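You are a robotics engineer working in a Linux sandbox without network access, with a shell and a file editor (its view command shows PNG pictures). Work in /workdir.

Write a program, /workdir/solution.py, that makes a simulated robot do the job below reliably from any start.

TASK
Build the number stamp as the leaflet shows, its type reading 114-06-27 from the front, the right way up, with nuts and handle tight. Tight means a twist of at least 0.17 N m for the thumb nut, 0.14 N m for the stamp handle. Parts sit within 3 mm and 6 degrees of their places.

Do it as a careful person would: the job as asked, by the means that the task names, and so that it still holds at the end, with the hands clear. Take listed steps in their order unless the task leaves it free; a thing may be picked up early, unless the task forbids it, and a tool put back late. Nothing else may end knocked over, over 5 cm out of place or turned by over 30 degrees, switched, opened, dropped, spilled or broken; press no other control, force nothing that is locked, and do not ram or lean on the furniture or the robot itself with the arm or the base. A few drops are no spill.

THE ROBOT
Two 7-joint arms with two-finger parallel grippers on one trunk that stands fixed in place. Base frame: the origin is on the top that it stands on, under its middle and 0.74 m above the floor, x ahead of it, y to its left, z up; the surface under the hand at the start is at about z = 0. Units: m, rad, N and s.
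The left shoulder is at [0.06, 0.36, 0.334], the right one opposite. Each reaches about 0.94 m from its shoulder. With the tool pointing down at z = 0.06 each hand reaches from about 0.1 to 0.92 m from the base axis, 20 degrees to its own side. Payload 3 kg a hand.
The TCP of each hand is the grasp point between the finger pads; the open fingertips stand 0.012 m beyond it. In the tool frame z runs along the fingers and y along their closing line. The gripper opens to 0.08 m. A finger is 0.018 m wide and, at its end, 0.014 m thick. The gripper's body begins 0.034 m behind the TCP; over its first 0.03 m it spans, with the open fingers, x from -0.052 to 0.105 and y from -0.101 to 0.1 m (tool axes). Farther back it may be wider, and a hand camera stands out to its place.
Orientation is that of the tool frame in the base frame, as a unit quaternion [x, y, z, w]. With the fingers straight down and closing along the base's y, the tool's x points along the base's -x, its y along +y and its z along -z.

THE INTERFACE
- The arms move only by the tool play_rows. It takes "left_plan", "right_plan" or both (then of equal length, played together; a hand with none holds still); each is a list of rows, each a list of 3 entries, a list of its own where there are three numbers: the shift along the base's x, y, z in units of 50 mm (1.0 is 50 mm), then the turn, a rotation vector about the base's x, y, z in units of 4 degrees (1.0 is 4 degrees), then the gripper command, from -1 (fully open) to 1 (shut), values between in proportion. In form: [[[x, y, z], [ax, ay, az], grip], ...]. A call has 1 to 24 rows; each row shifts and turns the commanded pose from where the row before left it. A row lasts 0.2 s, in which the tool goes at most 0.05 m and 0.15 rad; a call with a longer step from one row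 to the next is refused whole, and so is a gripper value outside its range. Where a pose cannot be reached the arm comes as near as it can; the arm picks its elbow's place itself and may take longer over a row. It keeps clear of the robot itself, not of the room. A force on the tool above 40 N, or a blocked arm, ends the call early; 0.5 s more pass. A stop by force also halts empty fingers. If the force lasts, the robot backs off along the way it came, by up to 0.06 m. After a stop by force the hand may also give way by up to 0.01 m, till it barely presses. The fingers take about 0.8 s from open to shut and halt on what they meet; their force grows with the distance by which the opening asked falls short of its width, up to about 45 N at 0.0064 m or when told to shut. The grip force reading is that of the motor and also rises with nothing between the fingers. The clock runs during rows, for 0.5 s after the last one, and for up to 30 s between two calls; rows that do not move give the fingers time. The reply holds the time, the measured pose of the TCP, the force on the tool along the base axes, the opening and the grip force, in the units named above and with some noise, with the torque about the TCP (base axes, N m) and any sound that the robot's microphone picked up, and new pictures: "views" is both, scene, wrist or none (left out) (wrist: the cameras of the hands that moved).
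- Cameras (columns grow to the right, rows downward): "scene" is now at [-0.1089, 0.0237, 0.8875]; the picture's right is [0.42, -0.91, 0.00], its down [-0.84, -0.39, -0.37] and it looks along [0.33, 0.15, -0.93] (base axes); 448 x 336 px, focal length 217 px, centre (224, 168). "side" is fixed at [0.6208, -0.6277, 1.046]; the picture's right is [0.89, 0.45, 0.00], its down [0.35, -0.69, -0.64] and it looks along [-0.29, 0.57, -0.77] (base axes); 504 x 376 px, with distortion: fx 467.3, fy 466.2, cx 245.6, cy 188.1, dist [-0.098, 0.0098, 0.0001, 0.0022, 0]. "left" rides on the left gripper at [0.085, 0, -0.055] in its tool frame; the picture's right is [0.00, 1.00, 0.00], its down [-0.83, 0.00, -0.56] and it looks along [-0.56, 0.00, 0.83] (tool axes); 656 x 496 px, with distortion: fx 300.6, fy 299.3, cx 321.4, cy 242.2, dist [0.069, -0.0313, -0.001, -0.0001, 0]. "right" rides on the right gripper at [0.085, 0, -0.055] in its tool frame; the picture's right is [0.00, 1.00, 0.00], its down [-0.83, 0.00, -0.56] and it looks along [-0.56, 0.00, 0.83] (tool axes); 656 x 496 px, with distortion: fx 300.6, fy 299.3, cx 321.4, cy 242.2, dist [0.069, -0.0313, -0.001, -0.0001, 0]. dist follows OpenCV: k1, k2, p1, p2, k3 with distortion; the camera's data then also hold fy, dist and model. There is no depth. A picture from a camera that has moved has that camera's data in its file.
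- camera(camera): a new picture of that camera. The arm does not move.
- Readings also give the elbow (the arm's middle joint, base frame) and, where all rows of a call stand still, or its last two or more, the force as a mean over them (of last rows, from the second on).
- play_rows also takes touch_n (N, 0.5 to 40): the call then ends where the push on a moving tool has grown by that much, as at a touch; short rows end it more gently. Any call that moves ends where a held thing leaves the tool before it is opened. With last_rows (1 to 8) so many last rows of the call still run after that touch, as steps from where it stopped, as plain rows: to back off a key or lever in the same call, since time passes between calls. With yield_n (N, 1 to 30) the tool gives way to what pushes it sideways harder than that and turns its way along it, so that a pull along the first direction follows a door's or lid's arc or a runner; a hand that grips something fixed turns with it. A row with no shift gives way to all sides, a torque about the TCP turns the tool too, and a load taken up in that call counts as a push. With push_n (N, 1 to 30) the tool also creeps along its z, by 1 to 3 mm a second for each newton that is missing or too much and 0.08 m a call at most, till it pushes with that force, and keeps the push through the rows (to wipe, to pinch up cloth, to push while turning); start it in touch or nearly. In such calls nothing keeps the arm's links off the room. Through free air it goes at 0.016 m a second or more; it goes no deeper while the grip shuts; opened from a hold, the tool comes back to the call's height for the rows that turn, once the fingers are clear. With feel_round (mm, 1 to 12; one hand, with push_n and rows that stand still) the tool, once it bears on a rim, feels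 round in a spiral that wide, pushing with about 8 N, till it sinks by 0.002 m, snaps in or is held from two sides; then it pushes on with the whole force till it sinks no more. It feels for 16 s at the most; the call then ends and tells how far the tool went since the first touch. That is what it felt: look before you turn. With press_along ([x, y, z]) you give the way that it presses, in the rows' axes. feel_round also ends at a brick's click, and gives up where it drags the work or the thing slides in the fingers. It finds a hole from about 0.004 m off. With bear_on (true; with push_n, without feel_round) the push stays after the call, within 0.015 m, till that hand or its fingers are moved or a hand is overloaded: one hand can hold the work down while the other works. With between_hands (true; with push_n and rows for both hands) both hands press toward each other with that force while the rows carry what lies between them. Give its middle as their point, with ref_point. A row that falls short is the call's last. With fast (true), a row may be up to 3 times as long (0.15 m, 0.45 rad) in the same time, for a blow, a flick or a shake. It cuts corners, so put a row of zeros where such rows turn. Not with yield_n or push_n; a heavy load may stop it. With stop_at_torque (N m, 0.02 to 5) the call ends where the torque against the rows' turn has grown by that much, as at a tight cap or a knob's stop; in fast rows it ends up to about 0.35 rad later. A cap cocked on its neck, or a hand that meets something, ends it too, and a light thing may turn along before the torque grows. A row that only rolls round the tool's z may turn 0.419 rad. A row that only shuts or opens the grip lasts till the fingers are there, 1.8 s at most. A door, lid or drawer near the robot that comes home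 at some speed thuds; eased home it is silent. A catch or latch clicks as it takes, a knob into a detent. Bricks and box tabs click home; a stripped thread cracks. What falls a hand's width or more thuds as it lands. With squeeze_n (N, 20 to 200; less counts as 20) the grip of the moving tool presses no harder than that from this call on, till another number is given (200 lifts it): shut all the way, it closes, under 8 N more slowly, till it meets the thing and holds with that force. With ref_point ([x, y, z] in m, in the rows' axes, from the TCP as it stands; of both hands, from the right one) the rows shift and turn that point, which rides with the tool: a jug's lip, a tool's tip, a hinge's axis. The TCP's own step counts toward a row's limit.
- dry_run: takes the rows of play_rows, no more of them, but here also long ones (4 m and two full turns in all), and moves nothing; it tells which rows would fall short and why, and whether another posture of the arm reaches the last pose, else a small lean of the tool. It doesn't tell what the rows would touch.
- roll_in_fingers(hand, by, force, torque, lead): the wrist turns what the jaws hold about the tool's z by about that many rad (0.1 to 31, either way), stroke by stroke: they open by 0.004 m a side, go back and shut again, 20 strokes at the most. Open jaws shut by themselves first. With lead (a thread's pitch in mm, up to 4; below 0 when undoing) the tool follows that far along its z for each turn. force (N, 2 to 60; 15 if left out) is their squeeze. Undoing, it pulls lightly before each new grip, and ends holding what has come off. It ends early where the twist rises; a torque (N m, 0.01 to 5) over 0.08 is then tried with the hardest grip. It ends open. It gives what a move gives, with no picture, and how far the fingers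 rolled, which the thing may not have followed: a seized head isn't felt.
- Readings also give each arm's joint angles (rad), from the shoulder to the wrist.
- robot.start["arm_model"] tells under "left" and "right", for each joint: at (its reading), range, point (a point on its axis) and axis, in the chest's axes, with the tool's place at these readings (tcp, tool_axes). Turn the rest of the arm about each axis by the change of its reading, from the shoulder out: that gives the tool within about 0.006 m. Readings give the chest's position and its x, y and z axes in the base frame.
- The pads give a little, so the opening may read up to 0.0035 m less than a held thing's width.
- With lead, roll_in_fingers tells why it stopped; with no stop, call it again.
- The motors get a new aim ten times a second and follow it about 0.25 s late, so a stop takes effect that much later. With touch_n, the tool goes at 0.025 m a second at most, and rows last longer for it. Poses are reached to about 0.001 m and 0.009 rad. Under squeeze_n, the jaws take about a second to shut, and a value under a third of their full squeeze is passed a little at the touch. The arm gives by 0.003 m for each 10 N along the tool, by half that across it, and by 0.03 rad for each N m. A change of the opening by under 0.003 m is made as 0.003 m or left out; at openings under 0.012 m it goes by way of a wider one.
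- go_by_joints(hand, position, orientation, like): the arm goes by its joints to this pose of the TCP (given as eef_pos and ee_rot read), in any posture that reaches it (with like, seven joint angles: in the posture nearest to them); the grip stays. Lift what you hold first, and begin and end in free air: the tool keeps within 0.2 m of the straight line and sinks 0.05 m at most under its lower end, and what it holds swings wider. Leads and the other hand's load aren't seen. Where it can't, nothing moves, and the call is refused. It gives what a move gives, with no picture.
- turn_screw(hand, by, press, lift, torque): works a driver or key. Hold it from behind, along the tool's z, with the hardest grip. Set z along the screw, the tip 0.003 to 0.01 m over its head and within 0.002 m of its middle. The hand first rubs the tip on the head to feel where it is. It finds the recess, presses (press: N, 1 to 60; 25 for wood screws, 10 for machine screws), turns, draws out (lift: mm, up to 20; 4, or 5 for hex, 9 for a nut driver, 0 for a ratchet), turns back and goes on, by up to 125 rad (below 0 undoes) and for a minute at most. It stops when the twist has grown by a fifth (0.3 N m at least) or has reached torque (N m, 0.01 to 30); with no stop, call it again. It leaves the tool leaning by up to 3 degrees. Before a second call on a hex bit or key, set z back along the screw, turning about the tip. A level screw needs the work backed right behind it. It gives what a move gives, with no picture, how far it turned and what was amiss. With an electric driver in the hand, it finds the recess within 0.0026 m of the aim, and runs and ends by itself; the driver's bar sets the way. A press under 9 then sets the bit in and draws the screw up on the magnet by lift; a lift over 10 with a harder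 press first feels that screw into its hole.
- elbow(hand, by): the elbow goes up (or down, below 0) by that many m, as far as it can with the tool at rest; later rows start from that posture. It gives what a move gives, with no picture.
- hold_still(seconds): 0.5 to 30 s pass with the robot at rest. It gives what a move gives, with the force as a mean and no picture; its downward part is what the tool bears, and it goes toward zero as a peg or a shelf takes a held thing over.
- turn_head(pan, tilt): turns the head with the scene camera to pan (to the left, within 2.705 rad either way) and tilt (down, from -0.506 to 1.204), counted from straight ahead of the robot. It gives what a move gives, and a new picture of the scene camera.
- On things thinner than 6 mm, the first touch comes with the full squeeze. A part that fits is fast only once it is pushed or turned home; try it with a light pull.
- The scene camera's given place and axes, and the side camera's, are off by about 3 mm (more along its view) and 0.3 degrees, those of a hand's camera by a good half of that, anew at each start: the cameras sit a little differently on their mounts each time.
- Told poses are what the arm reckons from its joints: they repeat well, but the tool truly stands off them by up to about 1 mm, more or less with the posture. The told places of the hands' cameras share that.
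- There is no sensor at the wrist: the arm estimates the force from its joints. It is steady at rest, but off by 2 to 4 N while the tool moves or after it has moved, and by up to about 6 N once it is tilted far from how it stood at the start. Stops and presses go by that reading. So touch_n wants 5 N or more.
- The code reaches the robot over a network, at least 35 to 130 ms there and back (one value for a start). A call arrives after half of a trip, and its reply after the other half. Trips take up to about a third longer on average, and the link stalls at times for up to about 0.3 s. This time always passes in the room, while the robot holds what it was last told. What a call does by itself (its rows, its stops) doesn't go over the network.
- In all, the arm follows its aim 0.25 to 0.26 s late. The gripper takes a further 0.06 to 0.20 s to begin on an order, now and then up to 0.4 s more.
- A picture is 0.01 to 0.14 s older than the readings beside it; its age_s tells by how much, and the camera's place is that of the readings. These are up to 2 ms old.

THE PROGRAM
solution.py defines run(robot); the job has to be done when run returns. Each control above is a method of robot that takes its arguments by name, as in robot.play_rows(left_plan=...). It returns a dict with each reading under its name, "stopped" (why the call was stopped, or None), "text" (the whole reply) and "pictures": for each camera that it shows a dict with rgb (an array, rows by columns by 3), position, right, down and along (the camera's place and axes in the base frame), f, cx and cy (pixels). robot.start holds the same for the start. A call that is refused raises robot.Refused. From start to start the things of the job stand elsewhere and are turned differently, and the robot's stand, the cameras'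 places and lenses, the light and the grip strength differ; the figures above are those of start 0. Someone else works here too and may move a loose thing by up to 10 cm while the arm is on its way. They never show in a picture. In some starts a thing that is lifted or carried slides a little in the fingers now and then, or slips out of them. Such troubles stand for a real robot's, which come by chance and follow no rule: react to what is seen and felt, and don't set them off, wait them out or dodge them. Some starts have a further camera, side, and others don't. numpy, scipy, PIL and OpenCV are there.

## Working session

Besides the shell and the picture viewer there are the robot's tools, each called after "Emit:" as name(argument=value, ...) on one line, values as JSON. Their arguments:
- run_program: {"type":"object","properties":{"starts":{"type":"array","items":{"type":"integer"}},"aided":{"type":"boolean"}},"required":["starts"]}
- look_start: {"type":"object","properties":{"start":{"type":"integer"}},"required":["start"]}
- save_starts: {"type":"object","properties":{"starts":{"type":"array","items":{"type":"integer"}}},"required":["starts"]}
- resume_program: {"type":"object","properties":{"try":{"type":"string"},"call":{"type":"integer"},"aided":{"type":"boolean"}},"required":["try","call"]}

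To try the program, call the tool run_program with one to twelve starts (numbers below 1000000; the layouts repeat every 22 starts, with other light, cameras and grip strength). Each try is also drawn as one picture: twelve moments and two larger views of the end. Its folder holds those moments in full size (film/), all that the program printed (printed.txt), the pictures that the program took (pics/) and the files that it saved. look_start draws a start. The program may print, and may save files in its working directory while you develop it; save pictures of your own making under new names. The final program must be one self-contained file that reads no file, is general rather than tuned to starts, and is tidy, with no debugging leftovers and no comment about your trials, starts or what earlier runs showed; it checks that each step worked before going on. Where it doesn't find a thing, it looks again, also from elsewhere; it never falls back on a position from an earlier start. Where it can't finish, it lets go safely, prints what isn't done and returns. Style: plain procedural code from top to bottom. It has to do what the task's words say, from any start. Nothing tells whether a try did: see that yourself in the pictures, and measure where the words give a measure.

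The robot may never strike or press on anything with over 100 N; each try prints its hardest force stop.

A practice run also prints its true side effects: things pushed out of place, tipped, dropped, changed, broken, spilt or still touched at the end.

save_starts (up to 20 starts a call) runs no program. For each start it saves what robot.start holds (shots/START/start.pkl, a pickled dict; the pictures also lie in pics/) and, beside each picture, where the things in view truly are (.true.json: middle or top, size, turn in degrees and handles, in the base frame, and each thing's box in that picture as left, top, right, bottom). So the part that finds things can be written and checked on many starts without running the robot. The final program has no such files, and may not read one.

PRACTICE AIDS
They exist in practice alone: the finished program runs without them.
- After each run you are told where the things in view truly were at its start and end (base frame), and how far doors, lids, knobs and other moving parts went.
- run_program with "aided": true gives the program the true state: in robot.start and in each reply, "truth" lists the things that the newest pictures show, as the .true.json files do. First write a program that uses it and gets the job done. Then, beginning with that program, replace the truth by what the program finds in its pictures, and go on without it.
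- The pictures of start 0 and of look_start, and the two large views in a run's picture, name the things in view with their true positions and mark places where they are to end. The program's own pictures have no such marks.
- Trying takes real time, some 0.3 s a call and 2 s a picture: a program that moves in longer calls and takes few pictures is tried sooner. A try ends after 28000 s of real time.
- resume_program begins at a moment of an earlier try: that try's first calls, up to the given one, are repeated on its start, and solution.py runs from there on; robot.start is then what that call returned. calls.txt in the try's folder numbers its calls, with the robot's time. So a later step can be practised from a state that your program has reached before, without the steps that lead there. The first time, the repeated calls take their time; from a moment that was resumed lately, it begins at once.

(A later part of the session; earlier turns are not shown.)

```bash
cd /workdir; sed -n 900,1330p solution.py
```

```text
    for view in views:
        pixels = project(view, np.stack([x, y, 0 * x], 2))
        green |= is_free(view, pixels) & (np.abs(sample(tints(view), pixels)[..., 1:]).max(2) < 0.1)
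    rows, columns = xs[green.mean(1) > 0.2], ys[green.mean(0) > 0.3]
    return (rows[0], rows[-1], columns[0], columns[-1]) if len(rows) and len(columns) else BENCH


def region_about(point, reach):
    x0, x1, y0, y1 = state["bench"]
    x, y = np.clip(point[:2], (x0, y0), (x1, y1))
    return max(x - reach, x0), min(x + reach, x1), max(y - reach, y0), min(y + reach, y1)


def tab_shows(views, T):
    """How red the place is where the frame's tab would be if the frame had this pose."""
    return likeness(views, carry(T, [[(x, -y, 5) for x in (-5, 0, 5) for y in (20, 23, 26)]]), "handle").mean()


def tab_in_front(views, T):
    """The frame's pose, turned end for end if its tab shows at the back."""
    return max(T, T @ spin(2, np.pi), key=lambda P: tab_shows(views, P))


def settle(name, views, T):
    """Fits a part from a rough level pose, trying the ways in which it may lie."""
    wide = np.array(LOOKS[kind(name)][5])
    if name == "cover":
        T, _ = fit(name, views, raised(T, 4), wide, (3, 3, 6, 0, 0.05, 0.02))
        tries = [(place(*T[:2, 3], z, yaw_of(T)) @ spin(0, roll)) for z, roll in
                 ((0, 0), (12, 0), (7, 0.3), (7, -0.3), (10, 0.6), (10, -0.6))]
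        fits = [fit(name, views, P, (6, 4, 0, 0, 0.06, 0.015), (3, 3, 3, 0.1, 0.03, 0.02)) for P in tries]
        T, met = max(fits, key=lambda found: found[1] - 0.08 * abs(found[0][2, 1]))
        level = place(*T[:2, 3], 12 * (T[2, 3] > 7), yaw_of(T))
        flat, flat_met = fit(name, views, level, (3, 2, 0, 0, 0, 0.01), (2, 2, 0, 0, 0, 0.01))
        return (flat, flat_met) if flat_met > met - 0.12 else (T, met)
    return fit(name, views, tab_in_front(views, T) if name == "frame" else T, wide, wide / 2)


def find(name, views, region):
    """The best fitting pose of a part within a region, or None."""
    spots = patches(name, views, region, {"nut": 12, "handle": 4, "rest": 6}.get(kind(name), 3))
    fits = [(*settle(name, views, T), score) for score, T in spots]
    T, met, score = max(fits, key=lambda found: found[1] + found[2], default=(None, 0, 0))
    return T if met > 0.45 else None


def ink(picture):
    """A picture's lightness and its redness, in which yellow and wood have no share."""
    return np.stack([picture[..., 1], picture @ np.float32([1, -2, 1])], 2)


def sign_picture(sign, blur):
    """How a sign shows on its label, at four pixels to the mm. Digits have a red bar under them."""
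    picture = np.ones((69, 45, 3), np.float32)
    cv2.polylines(picture, [np.int32(np.rint(np.array(STROKES[sign]) * [4, -4] + [22, 34]))], False, (0.2, 0.2, 0.2), 8)
    if sign != "-":
        picture[58:65, 2:43] = 0.8, 0.35, 0.35
    return ink(cv2.GaussianBlur(picture, (0, 0), blur)[2:-2, 2:-2])


def read_label(views, T, play=1.25):
    """The sign on the type at a pose, how well it matches, and the pose in which it stands the right way up."""
    x, y = np.meshgrid(np.arange(-5 - play, 5.1 + play, 0.25), np.arange(8 + play, -8.1 - play, -0.25))
    points = carry(T, np.stack([x, y, 0 * x + 36], 2))
    scores = {(sign, turn): [] for sign in STROKES for turn in (0, 2)}
    seen = [(cv2.contourArea(np.float32(pixels[[0, 0, -1, -1], [0, -1, -1, 0]])), view, pixels)
            for view in views for pixels in [project(view, points)] if is_free(view, pixels).all()]
    for area, view, pixels in sorted(seen, key=lambda sight: -sight[0])[:3]:
        label = ink(sample(view["image"], pixels, cv2.INTER_CUBIC))
        for (sign, turn), matches in scores.items():
            picture = sign_picture(sign, 1 + 60 / np.sqrt(area + 20))
            matches.append(cv2.matchTemplate(np.rot90(label, turn).copy(), picture, cv2.TM_CCOEFF_NORMED).max())
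    sign, turn = max(scores, key=lambda key: sum(scores[key]))
    return sign, np.mean(scores[sign, turn] or [0]), T @ spin(2, (sign != "-") * turn * np.pi / 2)


# ---------------------------------------------------------------- finding a part that may lie in any way

COLOURS = {  # tints, their spread, the weight of a patch that has them and of one that lacks them
    "beech": ((0.1, 0.44, -0.13), (0.8, 0.1, 0.12), 1, 0.6), "oak": ((0.0, 0.5, -0.07), (0.7, 0.11, 0.13), 1, 0.6),
    "red": ((-0.4, 1.1, 0.14), (0.9, 0.33, 0.2), 3, 1), "yellow": ((0, 0.47, -0.7), (1, 0.22, 0.3), 1, 0.2),
    "grey": ((0.35, 0.26, 0.16), (0.5, 0.08, 0.08), 1.5, 0.25), "slate": ((-0.4, 0.22, 0.24), (0.35, 0.1, 0.1), 1, 0.2),
    "clear": ((0.14, 0.07, 0.14), (0.25, 0.07, 0.05), 1, 0.1),
}
SIDES = np.array([spin(0, k * np.pi / 2) for k in range(4)] + [spin(1, np.pi / 2), spin(1, -np.pi / 2)])
BEARINGS = np.array([spin(2, 2.4 * k) @ spin(1, np.arccos(1 - (k + 0.5) / 150)) for k in range(300)])
FOOT_PLATES = np.concatenate([place(x, y) @ drums((0, 90, 0, 30)) for hand in OTHER for x, y, _, _ in foot_balls(hand)])
KNURL = np.vstack([line((x, y, 5), (x, y, 14), 2) for x, y in ring(0, 0, 11.3, 24)[:, :2]])
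FACE_POINTS, EDGE_POINTS = 56, 32
ROUNDS = (  # the pictures' blur, the poses kept, the poses tried near each of those, and how far from it
    (2.5, 400, 20, 4), (2.5, 200, 20, 3), (2, 120, 30, 2), (1.5, 80, 30, 1.5), (1, 60, 30, 1), (1, 50, 30, 0.6), (1, 50, 1, 0))


def extent(name):
    """A part's middle and its half sizes."""
    points = corners(shape(name)["solids"]).reshape(-1, 3)
    return (points.max(0) + points.min(0)) / 2, np.ptp(points, axis=0) / 2


@functools.cache
def aspects(name):
    """What a part shows toward each bearing: points on its faces, on its edges and just along those; colours; area."""
    middle, half = extent(name)
    hues = np.concatenate([[k] * len(solids) for k, solids in enumerate(shape(name)["paint"].values())])
    scatter = np.random.default_rng(0).uniform(-1, 1, (2500, 3)) * [1, 1, 0] * norm(half)
    found = []
    for bearing in BEARINGS:
        eye, aims = middle + 250 * bearing[:3, 2], middle + carry(bearing, scatter)
        shares = entries(eye[None], aims, shape(name)["screens"])
        hits = np.flatnonzero(shares.min(0) < np.inf)
        picked = np.resize(hits, FACE_POINTS)
        faces = eye + shares.min(0)[picked, None] * (aims[picked] - eye)
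        edges = edges_facing(name, eye)
        if name == "nut":
            edges = np.vstack([edges, KNURL[KNURL[:, :2] @ bearing[:2, 2] > 6.5]])
        edges = edges[np.linspace(0, len(edges) - 1, EDGE_POINTS).astype(int)]
        points = np.vstack([faces, edges[:, :3], edges[:, :3] + edges[:, 3:]]) - middle
        found.append((points, hues[shares.argmin(0)[picked]], len(hits)))
    points, hues, areas = map(np.array, zip(*found))
    return points, hues, areas / areas.mean()


def aspect(name, poses, ways):
    """What a part shows, with its middle at each of these poses, toward a direction in the base's axes."""
    points, hues, areas = aspects(kind(name))
    k = ((ways[..., None, :] @ poses[:, :3, :3])[:, 0] @ BEARINGS[:, :3, 2].T).argmax(1)
    return points[k] @ np.swapaxes(poses[:, :3, :3], 1, 2) + poses[:, None, :3, 3], hues[k], areas[k]


def alike(view, colour):
    tint, spread = COLOURS[colour][:2]
    return np.exp(-0.5 * (((tints(view) - tint) / spread) ** 2).sum(-1))


def shadow(view, solids):
    """A mask of the pixels in which these boxes show, with a margin."""
    mask = np.zeros(view["free"].shape, np.uint8)
    for points in corners(solids):
        pixels = project(view, np.linspace(points, points[:, None], 5).reshape(-1, 3))
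        if pixels.max() > -9000:
            cv2.fillConvexPoly(mask, cv2.convexHull(np.int32(np.rint(pixels[pixels.max(1) > -9000]))), 1)
    return cv2.dilate(mask, np.ones((7, 7), np.uint8))


def evidence(name, view):
    """Pictures of what speaks for each of a part's colours beyond the things known, and of how the edges run."""
    known = shadow(view, FOOT_PLATES)
    for other, P in state["places"].items():
        if other == "leaflet" or kind(other) == "type":
            known = np.maximum(known, shadow(view, P @ shape(other)["solids"]))
            continue
        for colour, solids in shape(other)["paint"].items():
            known = np.maximum(known, shadow(view, P @ solids) * alike(view, colour) ** 0.25)
    maps = []
    for colour in shape(name)["paint"]:
        match, (gain, loss) = alike(view, colour), COLOURS[colour][2:]
        maps.append(gain * match * (1 - known) - loss * (1 - match) ** 3)
    dx, dy = (cv2.Sobel(2 * np.sqrt(view["image"] + 10), -1, *order) for order in ((1, 0), (0, 1)))
    run = ((dy - 1j * dx) ** 2).sum(2)
    run /= np.abs(run) + 12
    return np.float32(np.stack([*maps, run.real, run.imag], 2) * view["free"][..., None])


def height_map(region):
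    """Gives the function that tells how high the known things reach at points within a region."""
    corner = np.array(region[2::-2]) - 150
    top = np.zeros((int(region[1] - region[0]) + 300, int(region[3] - region[2]) + 300), np.uint8)
    solids = np.concatenate([boxes()] + [P @ shape(other)["solids"] for other, P in state["places"].items()])
    for points in sorted(corners(solids), key=lambda points: points[:, 2].max()):
        cv2.fillConvexPoly(top, cv2.convexHull(np.int32(np.rint(points[:, 1::-1] - corner))), min(points[:, 2].max(), 250))
    return lambda points: sample(top, points[..., 1::-1] - corner, cv2.INTER_NEAREST)


def agreement(name, views, maps, poses, top):
    """How well each pose of a part's middle agrees with the views' colours and edges, and rests on something."""
    under = aspect(name, poses, np.array([0.0, 0, -1]))[0][:, :-EDGE_POINTS]
    total = -0.08 * (np.clip(-under[..., 2].min(1) - 0.5, 0, 20) + np.clip((under[..., 2] - top(under)).min(1) - 1.5, 0, 5))
    if name == "cover":
        total -= 0.15 * np.clip(top(under) - under[..., 2] - 3, 0, 8).mean(1) + 0.5 * np.maximum(0.85 - poses[:, 2, 2], 0)
    for view, picture in zip(views, maps):
        points, hues, areas = aspect(name, poses, view["eye"][:3, 3] - poses[:, :3, 3])
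        pixels, onward = np.split(project(view, points), [-EDGE_POINTS], 1)
        bare = (points[..., 2] + 2.5 > top(points))[:, :-EDGE_POINTS, None]
        faces, edges = np.split(sample(picture, pixels, cv2.INTER_NEAREST) * bare, [FACE_POINTS], 1)
        run = ((onward - pixels[:, FACE_POINTS:]) @ [1, 1j]) ** 2
        along = (edges[..., -2] * run.real + edges[..., -1] * run.imag) / (np.abs(run) + 0.05)
        total += (np.take_along_axis(faces, hues[..., None], 2).mean((1, 2)) * areas ** 0.5 + 2 * along.mean(1)) / len(views)
    return total


def proposals(name, views, maps, top, region, chance, count=16000):
    """Poses of a part's middle, turned by chance, that put one of its colours where the views show it."""
    spots = np.stack(np.mgrid[region[0]:region[1]:3, region[2]:region[3]:3, 3:40:7], 3)
    spots = spots.reshape(len(spots), -1, 3).astype(float)
    spots[..., 2] += top(spots)
    votes, seen = 0, 1
    for view, picture in zip(views, maps):
        pixels = project(view, spots)
        votes, seen = votes + np.sqrt(np.maximum(sample(picture, pixels)[..., :-2], 0)), seen + is_free(view, pixels)
    odds = (votes / seen[..., None]).ravel() ** 6 + 1e-12
    spot, hue = np.divmod(chance.choice(len(odds), count, p=odds / odds.sum()), votes.shape[-1])
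    poses = spin(2, chance.uniform(0, 2 * np.pi, count)) @ SIDES[chance.integers(0, {"cover": 1, "frame": 4}.get(name, 6), count)]
    poses[::3] = poses[::3] @ nudge(chance.normal(0, 0.5, (len(poses[::3]), 6)))
    points, hues, _ = aspect(name, poses, np.array([0.0, 0, 1]))
    anchors = points[np.arange(count), ((hues == hue[:, None]) + chance.uniform(0, 1, hues.shape)).argmax(1)]
    poses[:, :3, 3] += spots.reshape(-1, 3)[spot] - anchors
    return poses


def hunt(name, views, region):
    """The poses within a region, in any attitude, that agree best with the views: the best first, with their scores."""
    chance, (middle, half), top = np.random.default_rng(0), extent(name), height_map(region)
    sharp = [evidence(name, view) for view in views]
    poses = proposals(name, views, [cv2.GaussianBlur(picture, (0, 0), 2) for picture in sharp], top, region, chance)[:, None]
    for blur, keep, brood, spread in ROUNDS:
        weights = np.float32([1] * len(shape(name)["paint"]) + [blur ** 0.7] * 2)
        maps = [cv2.GaussianBlur(picture, (0, 0), blur) * weights for picture in sharp]
        scores = agreement(name, views, maps, poses.reshape(-1, 4, 4), top).reshape(len(poses), -1)
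        order = np.argsort(-scores.max(1))[:5 * keep]
        poses, scores = poses[order, scores[order].argmax(1)], scores[order].max(1)
        crowd = np.tril(norm(poses[:, None, :3, 3] - poses[:, :3, 3], axis=2) < 15, -1).sum(1)
        poses, scores = poses[crowd < keep / 3][:keep], scores[crowd < keep / 3][:keep]
        steps = chance.normal(0, spread, (len(poses), brood, 6)) * np.linspace(0, 1, brood)[:, None] ** 0.5
        poses = poses[:, None] @ nudge(steps * np.r_[np.maximum(half / 30, 1), 1.5 / np.sqrt(half @ half - half ** 2)])
    found = []
    for score, P in zip(scores, poses[:, 0]):
        if all((np.abs(carry(inv(T), P[:3, 3]) - middle) > np.maximum(1.6 * half, 24)).any() for _, T in found):
            found.append((float(score), P @ place(*-middle)))
    return found


def polish(name, views, T):
    """Refines a pose in all directions. A part that is nearly level, or nearly on the bench, is taken to be so."""
    middle, half = extent(name)
    play = np.r_[2, 2, 2, 2 / np.sqrt(half @ half - half ** 2)]
    rolls, slides = spin(0, np.linspace(-0.4, 0.4, 5)), [place(x) for x in range(-24, 25, 4)]
    for steps, wide in [(rolls, (0, 5, 5, 0.1, 0, 0)), (slides, (0,) * 6)] * 2 * (name in LONG):
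        T, _ = max((fit(name, views, P @ place(z=-7), wide, play, P) for P in T @ place(z=7) @ steps), key=lambda found: found[1])
        T = tab_in_front(views, T) if name == "frame" else T
    T, _ = fit(name, views, T, (0,) * 6, play, T @ place(*middle))
    excess = (lean_of(T) + np.pi / 4) % (np.pi / 2) - np.pi / 4
    if abs(excess) < 0.25 and (kind(name) == "nut" or norm(T[2, :2] * half[:2]) < 2.2):
        axis = np.cross(T[:3, 2] + 1e-9, [0, 0, 1])
        T = T @ place(*middle) @ nudge(np.r_[0, 0, 0, excess * axis @ T[:3, :3] / norm(axis)]) @ place(*-middle)
    gap = lowest(T @ shape(name)["screens"])
    return fit(name, views, raised(T, -gap * (gap < 3)), (0,) * 6, (2, 2, 0, 0, 0, play[3:].min()), place(*carry(T, middle)))


# ---------------------------------------------------------------- choosing grasps

TILTS = np.radians([0, 10, -10, 20, -20, 30, -30, 40, -40, 50, 60])
ACROSS, LENGTHWISE, ROUND = (0, 180), (90, 270), range(0, 360, 20)
ALONG = (0, 25, -25, 50, -50, 75, -75, 100, -100)
HOLDS = {  # the turns of the jaws in degrees, the width between them, places along the part, the fingertips' height, cost
    "frame": [(ACROSS, 32, ALONG[:3], 2, 0), (ACROSS, 32, ALONG[:3], 7.5, 0.1)],
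    "end": [(ACROSS, 32, (STUD, -STUD), 7.5, 0), (LENGTHWISE, 14.6, (STUD, -STUD), 17, 0.3)],
    "type": [(ACROSS, 20, [0], 19, 0), (ACROSS, 20, [0], 25, 0.8), (LENGTHWISE, 14, [0], 19, 1.5), (LENGTHWISE, 14, [0], 25, 2.3)],
    "cover": [(ACROSS, 30, ALONG, -5, 0), (ACROSS, 30, ALONG, 0.5, 0.2), (range(0, 360, 30), 6, [0], 8.8, 5)],
    "nut": [(ROUND, 23, [0], 2.5, 0)],
    "handle": [(ROUND, 30, [0], 16, 0)],
}
TIPPING = {  # holds, as height and widths across y and x; the leans in degrees at which a part may be let go, best first
    "type": ([(29, 20, 14), (18, 20, 14), (9, 20, 14)], (0, 8, 90, 110, 130, 180)),
    "nut": ([(9.5, 23, 23), (6, 23, 23), (13, 23, 23)], (0, 12, 24, 90, 100, 110, 180)),
    "handle": ([(28, 30, 30), (5, 18, 18)], (0, 8, 75, 90, 105, 180)),
}


def is_fallen(name, T):
    return lean_of(T) > {"frame": 0.3, "cover": 0.9}.get(name, 0.2)


def jaw_turns(name, T):
    """The turns about a fallen part's axis at which the jaws can be set on it."""
    if kind(name) == "type":
        return np.radians([0, 90, 180, 270])
    return np.arctan2(T[2, 1], T[2, 0]) + np.radians(range(0, 360, 180 if lean_of(T) < 2.8 else 45))


def clears_bench(tools, width):
    return (lowest(tools[:, None] @ BODY) > 3) & (lowest(tools[:, None] @ finger_boxes(width, 6)) > 0.2)


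def grasps(name, T):
    """The ways to hold a part that has a pose, cheapest first: cost, the tool's pose in the part's axes, width."""
    if name == "cover" and is_fallen(name, T):
        upright = grasps(name, T @ OVERTURNED) if T[2, 2] < -0.7 else []
        return [(cost, OVERTURNED @ G, width) for cost, G, width in upright if width > 10]
    found = []
    if is_fallen(name, T):
        middle, half = extent(name)
        pivots = [(place(z=z, yaw=turn), widths[k % 2]) for z, *widths in TIPPING[kind(name)][0] for k, turn in enumerate(jaw_turns(name, T))]
        pivots += [(place(*middle + T[:3, :3].T @ np.cross(T[:3, 2], [0, 0, aside])) @ spin(0, roll), 2 * half[2])
                   for roll in (np.pi / 2, -np.pi / 2) for aside in (0, 4, -4)]
        for (pivot, width), back in itertools.product(pivots, range(0, 11, 2)):
            holds = pivot @ spin(1, np.radians(range(0, 360, 4))) @ DOWN @ place(z=-back)
            for G in holds[((T @ holds)[:, 2, 2] < -0.5) & (np.abs((T @ holds)[:, 2, 1]) < 0.5) & clears_bench(T @ holds, width)]:
                found.append((0.15 * (back + norm(pivot[:2, 3])) + 0.5 * lean_of(T @ G @ DOWN) + 3 * (T @ G)[2, 1] ** 2, G, width))
    else:
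        for yaws, width, places, floor, cost in HOLDS[kind(name)]:
            cost += np.clip(30 * abs(T[2, 1]) - 4.5, 0, 7) * (name == "cover" and width > 10)
            for yaw, x, tilt in itertools.product(yaws, places, TILTS):
                G = place(x, 0, floor + FINGERTIP * np.cos(tilt) + 9 * abs(np.sin(tilt)), np.radians(yaw))
                G = G @ place(9 * np.sin(tilt) * (kind(name) == "nut")) @ spin(1, tilt) @ DOWN
                found.append((cost + (x / 55) ** 2 + 2 * abs(tilt) + 2 * tilt ** 2, G, width))
    return sorted(found, key=lambda grasp: grasp[0])


def as_gripped(name, T, width):
    """The pose to which a grasp refers: level jaws take a canted cover at its lower edge, unless they go for its stud."""
    if name != "cover" or width < 10:
        return T
    roll = np.arctan(T[2, 1] / T[2, 2])
    return raised(T @ spin(0, -roll), -min(15 * abs(np.sin(roll)), T[2, 3]))


def hover_above(tool, carried, solids):
    """The pose straight above a tool pose at which the hand and what it carries are free to travel."""
    lifts = np.arange(30.0, 130, 10)
    moving = np.array([raised(tool, lift) for lift in lifts])[:, None] @ carried
    clear = (lowest(moving) >= LOOSE_TOP + 12) & (box_gap(moving, solids) >= 16)
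    return raised(tool, lifts[clear.argmax()] if clear.any() else 70)


def access(name, hand, T, G, width, drops=(0,), onward=()):
    """How a hand can come to hold a part at a pose: least cost, postures above it, jaws' opening, drop, way out."""
    solids = obstacles(name)
    near = solids[np.array([point_gap(T[:3, 3], [solid]) for solid in solids]) < 260]
    for drop, (spare, margin) in itertools.product(drops, ((16, 3), (10, 1.5), (6, 1))):
        tool = raised(T, drop) @ G
        out = -tool[:3, 2] if name == "frame" and is_fallen(name, T) else np.array([0, 0, 1.0])
        path = np.array([place(*lift * out) @ tool for lift in (0, 15, 30)])[:, None]
        fingers, body = path @ finger_boxes(width, spare, margin), path @ BODY
        if (box_gap(fingers, near).min() > 0.2 and lowest(tool @ finger_boxes(width, spare)) > 0.2 and lowest(body).min() > 3
                and box_gap(body, np.concatenate([near, raised(T, drop) @ shape(name)["solids"]])).min() > 3
                and box_gap(path[:2] @ finger_boxes(width + spare), raised(T, drop) @ shape(name)["screens"]).min() > 0.2
                and box_gap(G @ finger_boxes(width + 2, spare), shape(name)["screens"]) > 0):
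            carried = np.concatenate([BODY, finger_boxes(width + spare), inv(G) @ shape(name)["solids"]])
            Q, costs = postures_along(hand, [hover_above(place(*20 * out[:2]) @ tool, carried, near), tool, *onward], solids)
            costs = costs + (16 - spare) / 15 + drop / 10
            return {"cost": costs.min(initial=np.inf), "Q": Q, "costs": costs, "jaws": width + spare, "drop": drop, "out": out}
    return {"cost": np.inf}


def is_barred(barred, hand, tool):
    """Whether this hand has failed at about this pose before."""
    return any(norm(shift) < 20 and norm(turn) < 0.4 for h, T in barred if h == hand for shift, turn in [difference(T, tool)])


def for_screwing(hand, way):
    """A way to a seat, kept to the postures that leave the wrist room for long strokes."""
    if way["cost"] < np.inf:
        best = np.argsort(way["costs"])[:24:2]
        rows = sum(stroke_rows(hand, way["Q"][best], turn, obstacles()) for turn in (1, -1))
        costs = way["costs"][best] + np.where(rows >= 4, np.maximum(12 - rows, 0) / 5, np.inf)
        way = {**way, "Q": way["Q"][best], "costs": costs, "cost": costs.min()}
    return way


def plan_move(name, T, goals, barred=(), limit=12.0, drops=(0,), plumb=False):
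    """The cheapest way for one hand to take a part from a pose to one of the goals, or None."""
    best, known, goals = None, {}, np.array(goals)
    for (cost, G, width), hand in itertools.product(grasps(name, T), OTHER):
        if cost + 0.6 > limit:
            break
        tool = as_gripped(name, T, width) @ G
        fitting = goals[clears_bench(raised(goals @ G, max(drops)), width) & (np.abs((goals @ G)[:, 2, 1]) < 0.05)]
        if not len(fitting) or plumb and G[2, 2] > -0.999 or is_barred(barred, hand, tool):
            continue
        taking = access(name, hand, as_gripped(name, T, width), G, width)
        for goal in fitting if cost + taking["cost"] + 0.3 < limit else []:
            key = hand, width, (np.round(goal @ G, 1) + 0).tobytes()
            if key not in known:
                way = access(name, hand, goal, G, width, drops)
                known[key] = for_screwing(hand, way) if plumb else way
                known[key]["cost"] += np.inf if is_barred(barred, hand, goal @ G) else 0
            putting = known[key]
            if cost + taking["cost"] + putting["cost"] < limit:
                totals = cost + taking["costs"][:, None] + putting["costs"] + detour(putting["Q"], taking["Q"][:, None])
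                if totals.min() < limit:
                    limit = totals.min() - 0.1
                    best = {"hand": hand, "G": G, "width": width, "start": T, "goal": goal, "take": taking, "put": putting,
                            "q": taking["Q"][totals.min(1).argmin()], "cost": limit}
    return best


def free_spots(name):
    """Bare places on the bench where a part can be set down, the handiest first."""
    spots = [place(x, y, 0, -np.pi / 2) for x in range(200, 461, 20) for y in range(-400, 401, 20)]
    room = box_gap(np.array(spots)[:, None] @ shape(name)["solids"], obstacles(name), 60.0)
    handy = np.array([np.hypot(T[0, 3] - 370, T[1, 3] / 2) for T in spots]) - 5 * room
    found = []
    for k in np.argsort(handy):
        if room[k] > 22 and all(norm(spots[k][:2, 3] - T[:2, 3]) > 70 for T in found):
            found.append(spots[k])
    return found[:8]


def laid(name, spot, attitude):
    """The pose in which a part touches the bench at a spot when it has this attitude."""
    T = attitude.copy()
    T[:3, 3] = spot[:3, 3] - T[:3, :3] @ (extent(name)[0] * [0, 0, 1])
    return raised(T, -lowest(T @ shape(name)["screens"]))


def plan_relay(name, T, goals, barred, plumb):
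    """A way to stand a part on the bench, at a place from which it can go on to one of the goals, or None."""
    for spot in free_spots(name):
        turned_spots = [spot @ spin(2, yaw) for yaw in np.radians(range(0, 360, 30 if kind(name) == "type" else 180))]
        turned_spots = [P for P in turned_spots if plan_move(name, P, goals, limit=5, plumb=plumb)]
        plan = turned_spots and plan_move(name, T, turned_spots, barred)
        if plan:
            return plan
    return None


def plan_tipping(name, T, barred):
    """A way to turn a fallen part about the line between the jaws till it stands on the bench, or else lies there, or None."""
    for lean, spot in itertools.product(np.radians(TIPPING[kind(name)][1]), free_spots(name)[:5]):
        if lean < 1 or lean < lean_of(T) + 0.35 and norm(spot[:2, 3] - T[:2, 3]) > 50:
            attitudes = [spin(2, yaw) @ spin(1, lean) @ spin(2, -turn) for yaw in np.radians(range(0, 360, 30)) for turn in jaw_turns(name, T)]
            plan = plan_move(name, T, [laid(name, spot, attitude) for attitude in attitudes], barred, 8, (0, 3))
            if plan:
                return plan
    return None


def plan_meeting(giver):
    """How the hands can face each other with the cover between them: the taker's grasp, their poses and postures; or None."""
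    taker, held_at = OTHER[giver], inv(state["held"][giver][1])
    best, limit = None, np.inf
```

Emit:
run_program(starts=[164,165,166,167,168,169,170,171,172,173,174])

```text
start 164: the program ran to its end; ended at 985 s after 758 calls; force stops 0; side effects: none; picture: runs/053_start164/film.png
truly, at the start (base frame, m): stamp frame middle [0.328, -0.046, 0.023], turned -72.0 degrees; number type middle [0.313, 0.285, 0.023], turned -80.0 degrees; number type middle [0.376, 0.249, 0.023], turned -80.0 degrees; number type middle [0.274, 0.185, 0.023], turned -80.0 degrees; dash type middle [0.361, 0.34, 0.023], turned -80.0 degrees; number type middle [0.25, 0.321, 0.023], turned -80.0 degrees; number type middle [0.329, 0.195, 0.023], turned -80.0 degrees; dash type middle [0.266, 0.231, 0.023], turned -80.0 degrees; number type middle [0.369, 0.295, 0.023], turned -80.0 degrees; number type middle [0.306, 0.331, 0.023], turned -80.0 degrees; stamp cover middle [0.137, -0.153, 0.008], turned 97.0 degrees; thumb nut middle [0.428, -0.142, 0.008], turned 8.0 degrees; thumb nut middle [0.391, -0.263, 0.008], turned -125.0 degrees; stamp handle middle [0.469, -0.24, 0.018], turned -78.0 degrees; stamp leaflet middle [0.58, 0.035, 0.133], turned -86.0 degrees; spare type middle [0.384, 0.204, 0.023], turned -80.0 degrees
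truly, at the end (base frame, m): stamp frame middle [0.238, 0.0, 0.04], turned -90.0 degrees; number type middle [0.245, 0.072, 0.033], turned -91.0 degrees; number type middle [0.245, 0.054, 0.033], turned -90.0 degrees; number type middle [0.245, 0.036, 0.033], turned -90.0 degrees; dash type middle [0.246, -0.036, 0.033], turned -90.0 degrees; number type middle [0.245, 0.0, 0.033], turned -90.0 degrees; number type middle [0.245, -0.018, 0.033], turned -90.0 degrees; dash type middle [0.245, 0.018, 0.033], turned -90.0 degrees; number type middle [0.246, -0.054, 0.033], turned -90.0 degrees; number type middle [0.246, -0.072, 0.033], turned -90.0 degrees; stamp cover middle [0.245, -0.001, 0.058], turned 90.0 degrees; thumb nut middle [0.244, 0.1, 0.064], turned -179.0 degrees; thumb nut middle [0.246, -0.1, 0.064], turned -15.0 degrees; stamp handle middle [0.245, -0.001, 0.078], turned -105.0 degrees
The stamp is built and reads 114-06-27.

start 165: the program ran to its end; ended at 933 s after 725 calls; force stops 0; side effects: none; picture: runs/053_start165/film.png
truly, at the start (base frame, m): stamp frame middle [0.184, -0.245, 0.023], turned 96.0 degrees; number type middle [0.263, 0.294, 0.023], turned -74.0 degrees; number type middle [0.329, 0.265, 0.023], turned -74.0 degrees; number type middle [0.235, 0.19, 0.023], turned -74.0 degrees; dash type middle [0.304, 0.353, 0.023], turned -74.0 degrees; number type middle [0.196, 0.322, 0.023], turned -74.0 degrees; number type middle [0.288, 0.205, 0.023], turned -74.0 degrees; dash type middle [0.222, 0.234, 0.023], turned -74.0 degrees; number type middle [0.316, 0.309, 0.023], turned -74.0 degrees; number type middle [0.25, 0.338, 0.023], turned -74.0 degrees; stamp cover middle [0.3,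 -0.294, 0.02], turned -79.0 degrees; thumb nut middle [0.375, -0.114, 0.008], turned 68.0 degrees; thumb nut middle [0.404, -0.235, 0.008], turned -79.0 degrees; stamp handle middle [0.398, -0.313, 0.018], turned 28.0 degrees; stamp leaflet middle [0.573, -0.047, 0.133], turned -90.0 degrees; spare type middle [0.342, 0.221, 0.023], turned -74.0 degrees
truly, at the end (base frame, m): stamp frame middle [0.238, -0.001, 0.04], turned -90.0 degrees; number type middle [0.244, 0.071, 0.033], turned -90.0 degrees; number type middle [0.244, 0.053, 0.033], turned -90.0 degrees; number type middle [0.245, 0.035, 0.033], turned -90.0 degrees; dash type middle [0.245, -0.037, 0.033], turned -90.0 degrees; number type middle [0.245, -0.001, 0.033], turned -90.0 degrees; number type middle [0.245, -0.019, 0.033], turned -90.0 degrees; dash type middle [0.244, 0.017, 0.033], turned -90.0 degrees; number type middle [0.245, -0.054, 0.033], turned -90.0 degrees; number type middle [0.245, -0.072, 0.033], turned -90.0 degrees; stamp cover middle [0.246, -0.001, 0.058], turned -90.0 degrees; thumb nut middle [0.244, 0.099, 0.064], turned -104.0 degrees; thumb nut middle [0.245, -0.101, 0.064], turned 37.0 degrees; stamp handle middle [0.246, -0.001, 0.078], turned -60.0 degrees
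The stamp is built and reads 114-06-27.

start 166: the program ran to its end; ended at 889 s after 672 calls; force stops 1, the hardest at 40 N; side effects: none; picture: runs/053_start166/film.png
truly, at the start (base frame, m): stamp frame middle [0.119, -0.09, 0.023], turned 92.0 degrees; number type middle [0.334, 0.402, 0.023], turned -93.0 degrees; number type middle [0.387, 0.353, 0.023], turned -93.0 degrees; number type middle [0.273, 0.314, 0.023], turned -93.0 degrees; dash type middle [0.393, 0.445, 0.023], turned -93.0 degrees; number type middle [0.281, 0.452, 0.023], turned -93.0 degrees; number type middle [0.329, 0.311, 0.023], turned -93.0 degrees; dash type middle [0.276, 0.36, 0.023], turned -93.0 degrees; number type middle [0.39, 0.399, 0.023], turned -93.0 degrees; number type middle [0.337, 0.448, 0.023], turned -93.0 degrees; stamp cover middle [0.432, -0.295, 0.008], turned -86.0 degrees; thumb nut middle [0.32, 0.021, 0.008], turned -85.0 degrees; thumb nut middle [0.337, -0.088, 0.008], turned 146.0 degrees; stamp handle middle [0.302, -0.343, 0.018], turned 105.0 degrees; stamp leaflet middle [0.552, 0.147, 0.133], turned -91.0 degrees; spare type middle [0.331, 0.357, 0.023], turned -93.0 degrees
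truly, at the end (base frame, m): stamp frame middle [0.238, 0.1, 0.04], turned -90.0 degrees; number type middle [0.244, 0.173, 0.033], turned -90.0 degrees; number type middle [0.244, 0.155, 0.033], turned -90.0 degrees; number type middle [0.245, 0.137, 0.033], turned -90.0 degrees; dash type middle [0.246, 0.065, 0.033], turned -90.0 degrees; number type middle [0.245, 0.101, 0.033], turned -89.0 degrees; number type middle [0.245, 0.083, 0.033], turned -89.0 degrees; dash type middle [0.245, 0.119, 0.033], turned -90.0 degrees; number type middle [0.246, 0.047, 0.033], turned -90.0 degrees; number type middle [0.246, 0.029, 0.033], turned -90.0 degrees; stamp cover middle [0.244, 0.1, 0.058], turned 90.0 degrees; thumb nut middle [0.246, 0.0, 0.064], turned 54.0 degrees; thumb nut middle [0.244, 0.2, 0.064], turned -19.0 degrees; stamp handle middle [0.244, 0.1, 0.078], turned 136.0 degrees
The stamp is built and reads 114-06-27.

start 167: the program ran to its end; ended at 1116 s after 836 calls; force stops 1, the hardest at 44 N; side effects: none; picture: runs/053_start167/film.png
truly, at the start (base frame, m): stamp frame middle [0.32, -0.519, 0.023], turned -179.0 degrees; number type middle [0.347, 0.094, 0.023], turned -71.0 degrees; number type middle [0.415, 0.068, 0.023], turned -71.0 degrees; number type middle [0.323, -0.011, 0.023], turned -71.0 degrees; dash type middle [0.385, 0.156, 0.023], turned -71.0 degrees; number type middle [0.279, 0.12, 0.023], turned -71.0 degrees; number type middle [0.376, 0.007, 0.023], turned -71.0 degrees; dash type middle [0.309, 0.032, 0.023], turned -71.0 degrees; number type middle [0.4, 0.112, 0.023], turned -71.0 degrees; number type middle [0.332, 0.138, 0.023], turned -71.0 degrees; stamp cover middle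 [0.43, -0.313, 0.008], turned -97.0 degrees; thumb nut middle [0.299, -0.25, 0.008], turned 76.0 degrees; thumb nut middle [0.366, -0.272, 0.008], turned -54.0 degrees; stamp handle middle [0.36, -0.394, 0.018], turned -62.0 degrees; spare type middle [0.429, 0.025, 0.023], turned -71.0 degrees; spare type middle [0.362, 0.05, 0.023], turned -71.0 degrees
truly, at the end (base frame, m): stamp frame middle [0.238, -0.1, 0.04], turned -90.0 degrees; number type middle [0.245, -0.028, 0.033], turned -91.0 degrees; number type middle [0.245, -0.046, 0.033], turned -91.0 degrees; number type middle [0.245, -0.064, 0.033], turned -90.0 degrees; dash type middle [0.245, -0.136, 0.033], turned -90.0 degrees; number type middle [0.245, -0.099, 0.033], turned -90.0 degrees; number type middle [0.245, -0.118, 0.033], turned -90.0 degrees; dash type middle [0.245, -0.081, 0.033], turned -90.0 degrees; number type middle [0.246, -0.154, 0.033], turned -90.0 degrees; number type middle [0.245, -0.172, 0.033], turned -90.0 degrees; stamp cover middle [0.244, -0.099, 0.058], turned 90.0 degrees; thumb nut middle [0.246, -0.2, 0.064], turned 58.0 degrees; thumb nut middle [0.244, 0.0, 0.064], turned 145.0 degrees; stamp handle middle [0.244, -0.099, 0.078], turned -109.0 degrees
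The stamp is built and reads 114-06-27.

start 168: the program ran to its end; ended at 944 s after 743 calls; force stops 0; side effects: none; picture: runs/053_start168/film.png
truly, at the start (base frame, m): stamp frame middle [0.132, -0.158, 0.023], turned 134.0 degrees; number type middle [0.306, 0.417, 0.023], turned -68.0 degrees; number type middle [0.375, 0.395, 0.023], turned -68.0 degrees; number type middle [0.288, 0.31, 0.023], turned -68.0 degrees; dash type middle [0.341, 0.48, 0.023], turned -68.0 degrees; number type middle [0.237, 0.439, 0.023], turned -68.0 degrees; number type middle [0.34, 0.331, 0.023], turned -68.0 degrees; dash type middle [0.271, 0.353, 0.023], turned -68.0 degrees; number type middle [0.358, 0.437, 0.023], turned -68.0 degrees; number type middle [0.289, 0.459, 0.023], turned -68.0 degrees; stamp cover middle [0.304, -0.132, 0.02], turned -89.0 degrees; thumb nut middle [0.4, 0.029, 0.008], turned 36.0 degrees; thumb nut middle [0.409, -0.023, 0.008], turned 1.0 degrees; stamp handle middle [0.461, -0.142, 0.018], turned -128.0 degrees; stamp leaflet middle [0.589, 0.162, 0.133], turned -93.0 degrees; cover rest middle [0.304, -0.132, 0.006], turned -89.0 degrees
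truly, at the end (base frame, m): stamp frame middle [0.238, 0.099, 0.04], turned -90.0 degrees; number type middle [0.244, 0.171, 0.033], turned -89.0 degrees; number type middle [0.245, 0.153, 0.033], turned -89.0 degrees; number type middle [0.245, 0.135, 0.033], turned -89.0 degrees; dash type middle [0.246, 0.063, 0.033], turned -90.0 degrees; number type middle [0.245, 0.099, 0.033], turned -90.0 degrees; number type middle [0.246, 0.081, 0.033], turned -90.0 degrees; dash type middle [0.245, 0.117, 0.033], turned -90.0 degrees; number type middle [0.246, 0.045, 0.033], turned -90.0 degrees; number type middle [0.246, 0.027, 0.033], turned -90.0 degrees; stamp cover middle [0.245, 0.099, 0.058], turned -90.0 degrees; thumb nut middle [0.245, 0.199, 0.064], turned 131.0 degrees; thumb nut middle [0.246, -0.001, 0.064], turned 110.0 degrees; stamp handle middle [0.245, 0.099, 0.078], turned -155.0 degrees
The stamp is built and reads 114-06-27.

start 169: the program ran to its end; ended at 862 s after 716 calls; force stops 0; side effects: none; picture: runs/053_start169/film.png
truly, at the start (base frame, m): stamp frame middle [0.484, -0.459, 0.023], turned 70.0 degrees; number type middle [0.353, 0.191, 0.023], turned -107.0 degrees; number type middle [0.394, 0.131, 0.023], turned -107.0 degrees; number type middle [0.273, 0.119, 0.023], turned -107.0 degrees; dash type middle [0.42, 0.219, 0.023], turned -107.0 degrees; number type middle [0.313, 0.251, 0.023], turned -107.0 degrees; number type middle [0.327, 0.103, 0.023], turned -107.0 degrees; dash type middle [0.287, 0.163, 0.023], turned -107.0 degrees; number type middle [0.407, 0.175, 0.023], turned -107.0 degrees; number type middle [0.366, 0.235, 0.023], turned -107.0 degrees; stamp cover middle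 [0.226, -0.204, 0.012], turned 177.0 degrees; thumb nut middle [0.442, -0.14, 0.008], turned 116.0 degrees; thumb nut middle [0.359, -0.321, 0.008], turned -99.0 degrees; stamp handle middle [0.343, -0.462, 0.018], turned -154.0 degrees; stamp leaflet middle [0.591, 0.019, 0.133], turned -88.0 degrees; cover rest middle [0.29, -0.34, 0.006], turned -90.0 degrees
truly, at the end (base frame, m): stamp frame middle [0.238, -0.051, 0.04], turned -90.0 degrees; number type middle [0.244, 0.021, 0.033], turned -90.0 degrees; number type middle [0.244, 0.003, 0.033], turned -90.0 degrees; number type middle [0.244, -0.015, 0.033], turned -90.0 degrees; dash type middle [0.244, -0.087, 0.033], turned -90.0 degrees; number type middle [0.244, -0.051, 0.033], turned -90.0 degrees; number type middle [0.244, -0.069, 0.033], turned -90.0 degrees; dash type middle [0.244, -0.033, 0.033], turned -90.0 degrees; number type middle [0.245, -0.105, 0.033], turned -90.0 degrees; number type middle [0.245, -0.123, 0.033], turned -90.0 degrees; stamp cover middle [0.245, -0.051, 0.058], turned -90.0 degrees; thumb nut middle [0.244, 0.049, 0.064], turned -74.0 degrees; thumb nut middle [0.245, -0.151, 0.064], turned 11.0 degrees; stamp handle middle [0.245, -0.051, 0.078], turned 159.0 degrees
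The stamp is built and reads 114-06-27.

start 170: the program ran to its end; ended at 834 s after 703 calls; force stops 0; side effects: none; picture: runs/053_start170/film.png
truly, at the start (base frame, m): stamp frame middle [0.035, -0.154, 0.023], turned 171.0 degrees; number type middle [0.294, 0.246, 0.023], turned -70.0 degrees; number type middle [0.362, 0.221, 0.023], turned -70.0 degrees; number type middle [0.272, 0.14, 0.023], turned -70.0 degrees; dash type middle [0.331, 0.308, 0.023], turned -70.0 degrees; number type middle [0.225, 0.27, 0.023], turned -70.0 degrees; number type middle [0.325, 0.159, 0.023], turned -70.0 degrees; dash type middle [0.257, 0.183, 0.023], turned -70.0 degrees; number type middle [0.346, 0.265, 0.023], turned -70.0 degrees; number type middle [0.278, 0.289, 0.023], turned -70.0 degrees; stamp cover middle [0.344, -0.023, 0.008], turned -85.0 degrees; thumb nut middle [0.271, -0.118, 0.008], turned -105.0 degrees; thumb nut middle [0.309, -0.236, 0.008], turned -77.0 degrees; stamp handle middle [0.281, -0.382, 0.018], turned 1.0 degrees; stamp leaflet middle [0.534, 0.027, 0.133], turned -92.0 degrees; spare type middle [0.378, 0.178, 0.023], turned -70.0 degrees
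truly, at the end (base frame, m): stamp frame middle [0.188, 0.049, 0.04], turned -90.0 degrees; number type middle [0.194, 0.121, 0.033], turned -90.0 degrees; number type middle [0.194, 0.103, 0.033], turned -90.0 degrees; number type middle [0.194, 0.085, 0.033], turned -90.0 degrees; dash type middle [0.195, 0.013, 0.033], turned -90.0 degrees; number type middle [0.194, 0.049, 0.033], turned -90.0 degrees; number type middle [0.194, 0.031, 0.033], turned -90.0 degrees; dash type middle [0.194, 0.067, 0.033], turned -90.0 degrees; number type middle [0.195, -0.005, 0.033], turned -90.0 degrees; number type middle [0.195, -0.023, 0.033], turned -90.0 degrees; stamp cover middle [0.195, 0.05, 0.058], turned -90.0 degrees; thumb nut middle [0.195, 0.149, 0.064], turned 89.0 degrees; thumb nut middle [0.195, -0.051, 0.064], turned 38.0 degrees; stamp handle middle [0.195, 0.05, 0.078], turned -5.0 degrees
The stamp is built and reads 114-06-27.

start 171: the program ran to its end; ended at 1737 s after 1162 calls; force stops 0; side effects: none; picture: runs/053_start171/film.png
truly, at the start (base frame, m): stamp frame middle [0.378, -0.035, 0.023], turned 116.0 degrees; number type middle [0.257, 0.336, 0.023], turned -97.0 degrees; number type middle [0.307, 0.284, 0.023], turned -97.0 degrees; number type middle [0.19, 0.252, 0.023], turned -97.0 degrees; dash type middle [0.318, 0.375, 0.023], turned -97.0 degrees; number type middle [0.207, 0.389, 0.023], turned -97.0 degrees; number type middle [0.246, 0.245, 0.023], turned -97.0 degrees; dash type middle [0.196, 0.297, 0.023], turned -97.0 degrees; number type middle [0.312, 0.329, 0.023], turned -97.0 degrees; number type middle [0.262, 0.382, 0.023], turned -97.0 degrees; stamp cover middle [0.183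, -0.179, 0.015], turned -99.0 degrees; thumb nut middle [0.431, -0.19, 0.008], turned -76.0 degrees; thumb nut middle [0.402, -0.241, 0.008], turned -108.0 degrees; stamp handle middle [0.411, -0.322, 0.018], turned -147.0 degrees; stamp leaflet middle [0.594, 0.058, 0.133], turned -87.0 degrees; spare type middle [0.301, 0.238, 0.023], turned -97.0 degrees
truly, at the end (base frame, m): stamp frame middle [0.238, 0.0, 0.04], turned -90.0 degrees; number type middle [0.244, 0.071, 0.033], turned -90.0 degrees; number type middle [0.244, 0.053, 0.033], turned -90.0 degrees; number type middle [0.245, 0.035, 0.033], turned -90.0 degrees; dash type middle [0.245, -0.037, 0.033], turned -90.0 degrees; number type middle [0.245, -0.001, 0.033], turned -90.0 degrees; number type middle [0.245, -0.019, 0.033], turned -90.0 degrees; dash type middle [0.245, 0.017, 0.033], turned 90.0 degrees; number type middle [0.245, -0.055, 0.033], turned -90.0 degrees; number type middle [0.245, -0.072, 0.033], turned -90.0 degrees; stamp cover middle [0.245, -0.001, 0.058], turned 90.0 degrees; thumb nut middle [0.245, -0.1, 0.064], turned 42.0 degrees; thumb nut middle [0.245, 0.1, 0.064], turned 71.0 degrees; stamp handle middle [0.245, -0.001, 0.078], turned -155.0 degrees
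The stamp is built and reads 114-06-27.

start 172: the program ran to its end; ended at 1069 s after 920 calls; force stops 0; side effects: none; picture: runs/053_start172/film.png
truly, at the start (base frame, m): stamp frame middle [0.208, -0.19, 0.023], turned -90.0 degrees; number type middle [0.299, 0.402, 0.023], turned -104.0 degrees; number type middle [0.341, 0.344, 0.023], turned -104.0 degrees; number type middle [0.221, 0.327, 0.023], turned -104.0 degrees; dash type middle [0.364, 0.433, 0.023], turned -104.0 degrees; number type middle [0.256, 0.461, 0.023], turned -104.0 degrees; number type middle [0.276, 0.313, 0.023], turned -104.0 degrees; dash type middle [0.233, 0.372, 0.023], turned -104.0 degrees; number type middle [0.353, 0.388, 0.023], turned -104.0 degrees; number type middle [0.31, 0.447, 0.023], turned -104.0 degrees; stamp cover middle [0.133, -0.086, 0.008], turned -100.0 degrees; thumb nut middle [0.334, -0.012, 0.008], turned -61.0 degrees; thumb nut middle [0.424, -0.036, 0.008], turned -67.0 degrees; stamp handle middle [0.231, -0.381, 0.018], turned -145.0 degrees; stamp leaflet middle [0.581, 0.164, 0.133], turned -84.0 degrees; type rack middle [0.293, 0.38, 0.008], turned -104.0 degrees
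truly, at the end (base frame, m): stamp frame middle [0.238, 0.099, 0.04], turned -90.0 degrees; number type middle [0.245, 0.171, 0.033], turned -90.0 degrees; number type middle [0.245, 0.153, 0.033], turned -90.0 degrees; number type middle [0.245, 0.135, 0.033], turned -90.0 degrees; dash type middle [0.246, 0.063, 0.033], turned -90.0 degrees; number type middle [0.245, 0.099, 0.033], turned -90.0 degrees; number type middle [0.245, 0.081, 0.033], turned -89.0 degrees; dash type middle [0.245, 0.117, 0.033], turned -90.0 degrees; number type middle [0.245, 0.045, 0.033], turned -90.0 degrees; number type middle [0.246, 0.027, 0.033], turned -90.0 degrees; stamp cover middle [0.245, 0.099, 0.058], turned -90.0 degrees; thumb nut middle [0.246, -0.001, 0.064], turned 57.0 degrees; thumb nut middle [0.245, 0.199, 0.064], turned 128.0 degrees; stamp handle middle [0.245, 0.099, 0.078], turned 147.0 degrees
The stamp is built and reads 114-06-27.

start 173: the program ran to its end; ended at 1116 s after 839 calls; force stops 0; side effects: none; picture: runs/053_start173/film.png
truly, at the start (base frame, m): stamp frame middle [0.132, -0.176, 0.023], turned 95.0 degrees; number type middle [0.267, 0.316, 0.023], turned -103.0 degrees; number type middle [0.311, 0.259, 0.023], turned -103.0 degrees; number type middle [0.191, 0.239, 0.023], turned -103.0 degrees; dash type middle [0.332, 0.348, 0.023], turned -103.0 degrees; number type middle [0.223, 0.374, 0.023], turned -103.0 degrees; number type middle [0.246, 0.227, 0.023], turned -103.0 degrees; dash type middle [0.202, 0.284, 0.023], turned -103.0 degrees; number type middle [0.321, 0.304, 0.023], turned -103.0 degrees; number type middle [0.277, 0.361, 0.023], turned -103.0 degrees; stamp cover middle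 [0.233, -0.267, 0.02], turned 83.0 degrees; thumb nut middle [0.43, -0.15, 0.008], turned 138.0 degrees; thumb nut middle [0.327, -0.177, 0.008], turned 130.0 degrees; stamp handle middle [0.446, -0.232, 0.018], turned -31.0 degrees; stamp leaflet middle [0.586, -0.111, 0.133], turned -92.0 degrees; type rack middle [0.262, 0.294, 0.008], turned -103.0 degrees
truly, at the end (base frame, m): stamp frame middle [0.238, 0.0, 0.04], turned -90.0 degrees; number type middle [0.245, 0.072, 0.033], turned -90.0 degrees; number type middle [0.245, 0.054, 0.033], turned -90.0 degrees; number type middle [0.245, 0.036, 0.033], turned -90.0 degrees; dash type middle [0.245, -0.035, 0.033], turned -90.0 degrees; number type middle [0.245, 0.001, 0.033], turned -90.0 degrees; number type middle [0.245, -0.017, 0.033], turned -90.0 degrees; dash type middle [0.245, 0.019, 0.033], turned -90.0 degrees; number type middle [0.245, -0.053, 0.033], turned -90.0 degrees; number type middle [0.246, -0.071, 0.033], turned -90.0 degrees; stamp cover middle [0.245, 0.0, 0.058], turned 90.0 degrees; thumb nut middle [0.245, 0.101, 0.064], turned 172.0 degrees; thumb nut middle [0.246, -0.099, 0.064], turned -118.0 degrees; stamp handle middle [0.245, 0.0, 0.078], turned -39.0 degrees
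The stamp is built and reads 114-06-27.

start 174: the program ran to its end; ended at 967 s after 756 calls; force stops 0; side effects: none; picture: runs/053_start174/film.png
truly, at the start (base frame, m): stamp frame middle [0.133, -0.09, 0.023], turned -111.0 degrees; number type middle [0.338, 0.383, 0.023], turned -57.0 degrees; number type middle [0.41, 0.375, 0.023], turned -57.0 degrees; number type middle [0.34, 0.276, 0.023], turned -57.0 degrees; dash type middle [0.36, 0.452, 0.023], turned -57.0 degrees; number type middle [0.266, 0.392, 0.023], turned -57.0 degrees; number type middle [0.387, 0.306, 0.023], turned -57.0 degrees; dash type middle [0.315, 0.314, 0.023], turned -57.0 degrees; number type middle [0.385, 0.413, 0.023], turned -57.0 degrees; number type middle [0.313, 0.422, 0.023], turned -57.0 degrees; stamp cover middle [0.46, -0.259, 0.008], turned 105.0 degrees; thumb nut middle [0.292, 0.07, 0.008], turned -46.0 degrees; thumb nut middle [0.294, -0.003, 0.008], turned 130.0 degrees; stamp handle middle [0.369, -0.133, 0.018], turned -91.0 degrees; stamp leaflet middle [0.588, 0.142, 0.133], turned -92.0 degrees; spare type middle [0.434, 0.336, 0.023], turned -57.0 degrees
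truly, at the end (base frame, m): stamp frame middle [0.238, 0.1, 0.04], turned -90.0 degrees; number type middle [0.244, 0.172, 0.033], turned -90.0 degrees; number type middle [0.244, 0.154, 0.033], turned -90.0 degrees; number type middle [0.244, 0.136, 0.033], turned -90.0 degrees; dash type middle [0.245, 0.064, 0.033], turned -90.0 degrees; number type middle [0.245, 0.1, 0.033], turned -90.0 degrees; number type middle [0.245, 0.082, 0.033], turned -90.0 degrees; dash type middle [0.245, 0.118, 0.033], turned -89.0 degrees; number type middle [0.245, 0.046, 0.033], turned -90.0 degrees; number type middle [0.245, 0.028, 0.033], turned -90.0 degrees; stamp cover middle [0.244, 0.1, 0.058], turned -90.0 degrees; thumb nut middle [0.245, 0.2, 0.064], turned 110.0 degrees; thumb nut middle [0.246, 0.0, 0.064], turned -112.0 degrees; stamp handle middle [0.244, 0.1, 0.078], turned -123.0 degrees
The stamp is built and reads 114-06-27.
```

```bash
cd /workdir; md5sum solution.py; ls runs/053_start171 runs/053_start171/film; for s in 166 167 171; do echo == $s; cat runs/053_start$s/printed.txt; grep -n -i -E "stop|force|left the|thud" runs/053_start$s/calls.txt | cut -c1-260 | head -20; done; head -5 runs/053_start171/calls.txt | cut -c1-250
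```

```text
82187f5a71d26d6c9d215094e33ec8ab  solution.py
runs/053_start171:
calls.txt
film
film.png
pics
printed.txt
solution.py

runs/053_start171/film:
00_0s.png
01_55s.png
02_108s.png
03_153s.png
04_247s.png
05_394s.png
06_626s.png
07_821s.png
08_1014s.png
09_1187s.png
10_1462s.png
11_1737s.png
== 166
The stamp is built and reads 114-06-27.
== 167
The stamp is built and reads 114-06-27.
== 171
The stamp is built and reads 114-06-27.
1 1.1 s play_rows
2 1.9 s play_rows
3 3.0 s play_rows
4 4.6 s play_rows
5 6.1 s go_by_joints
```

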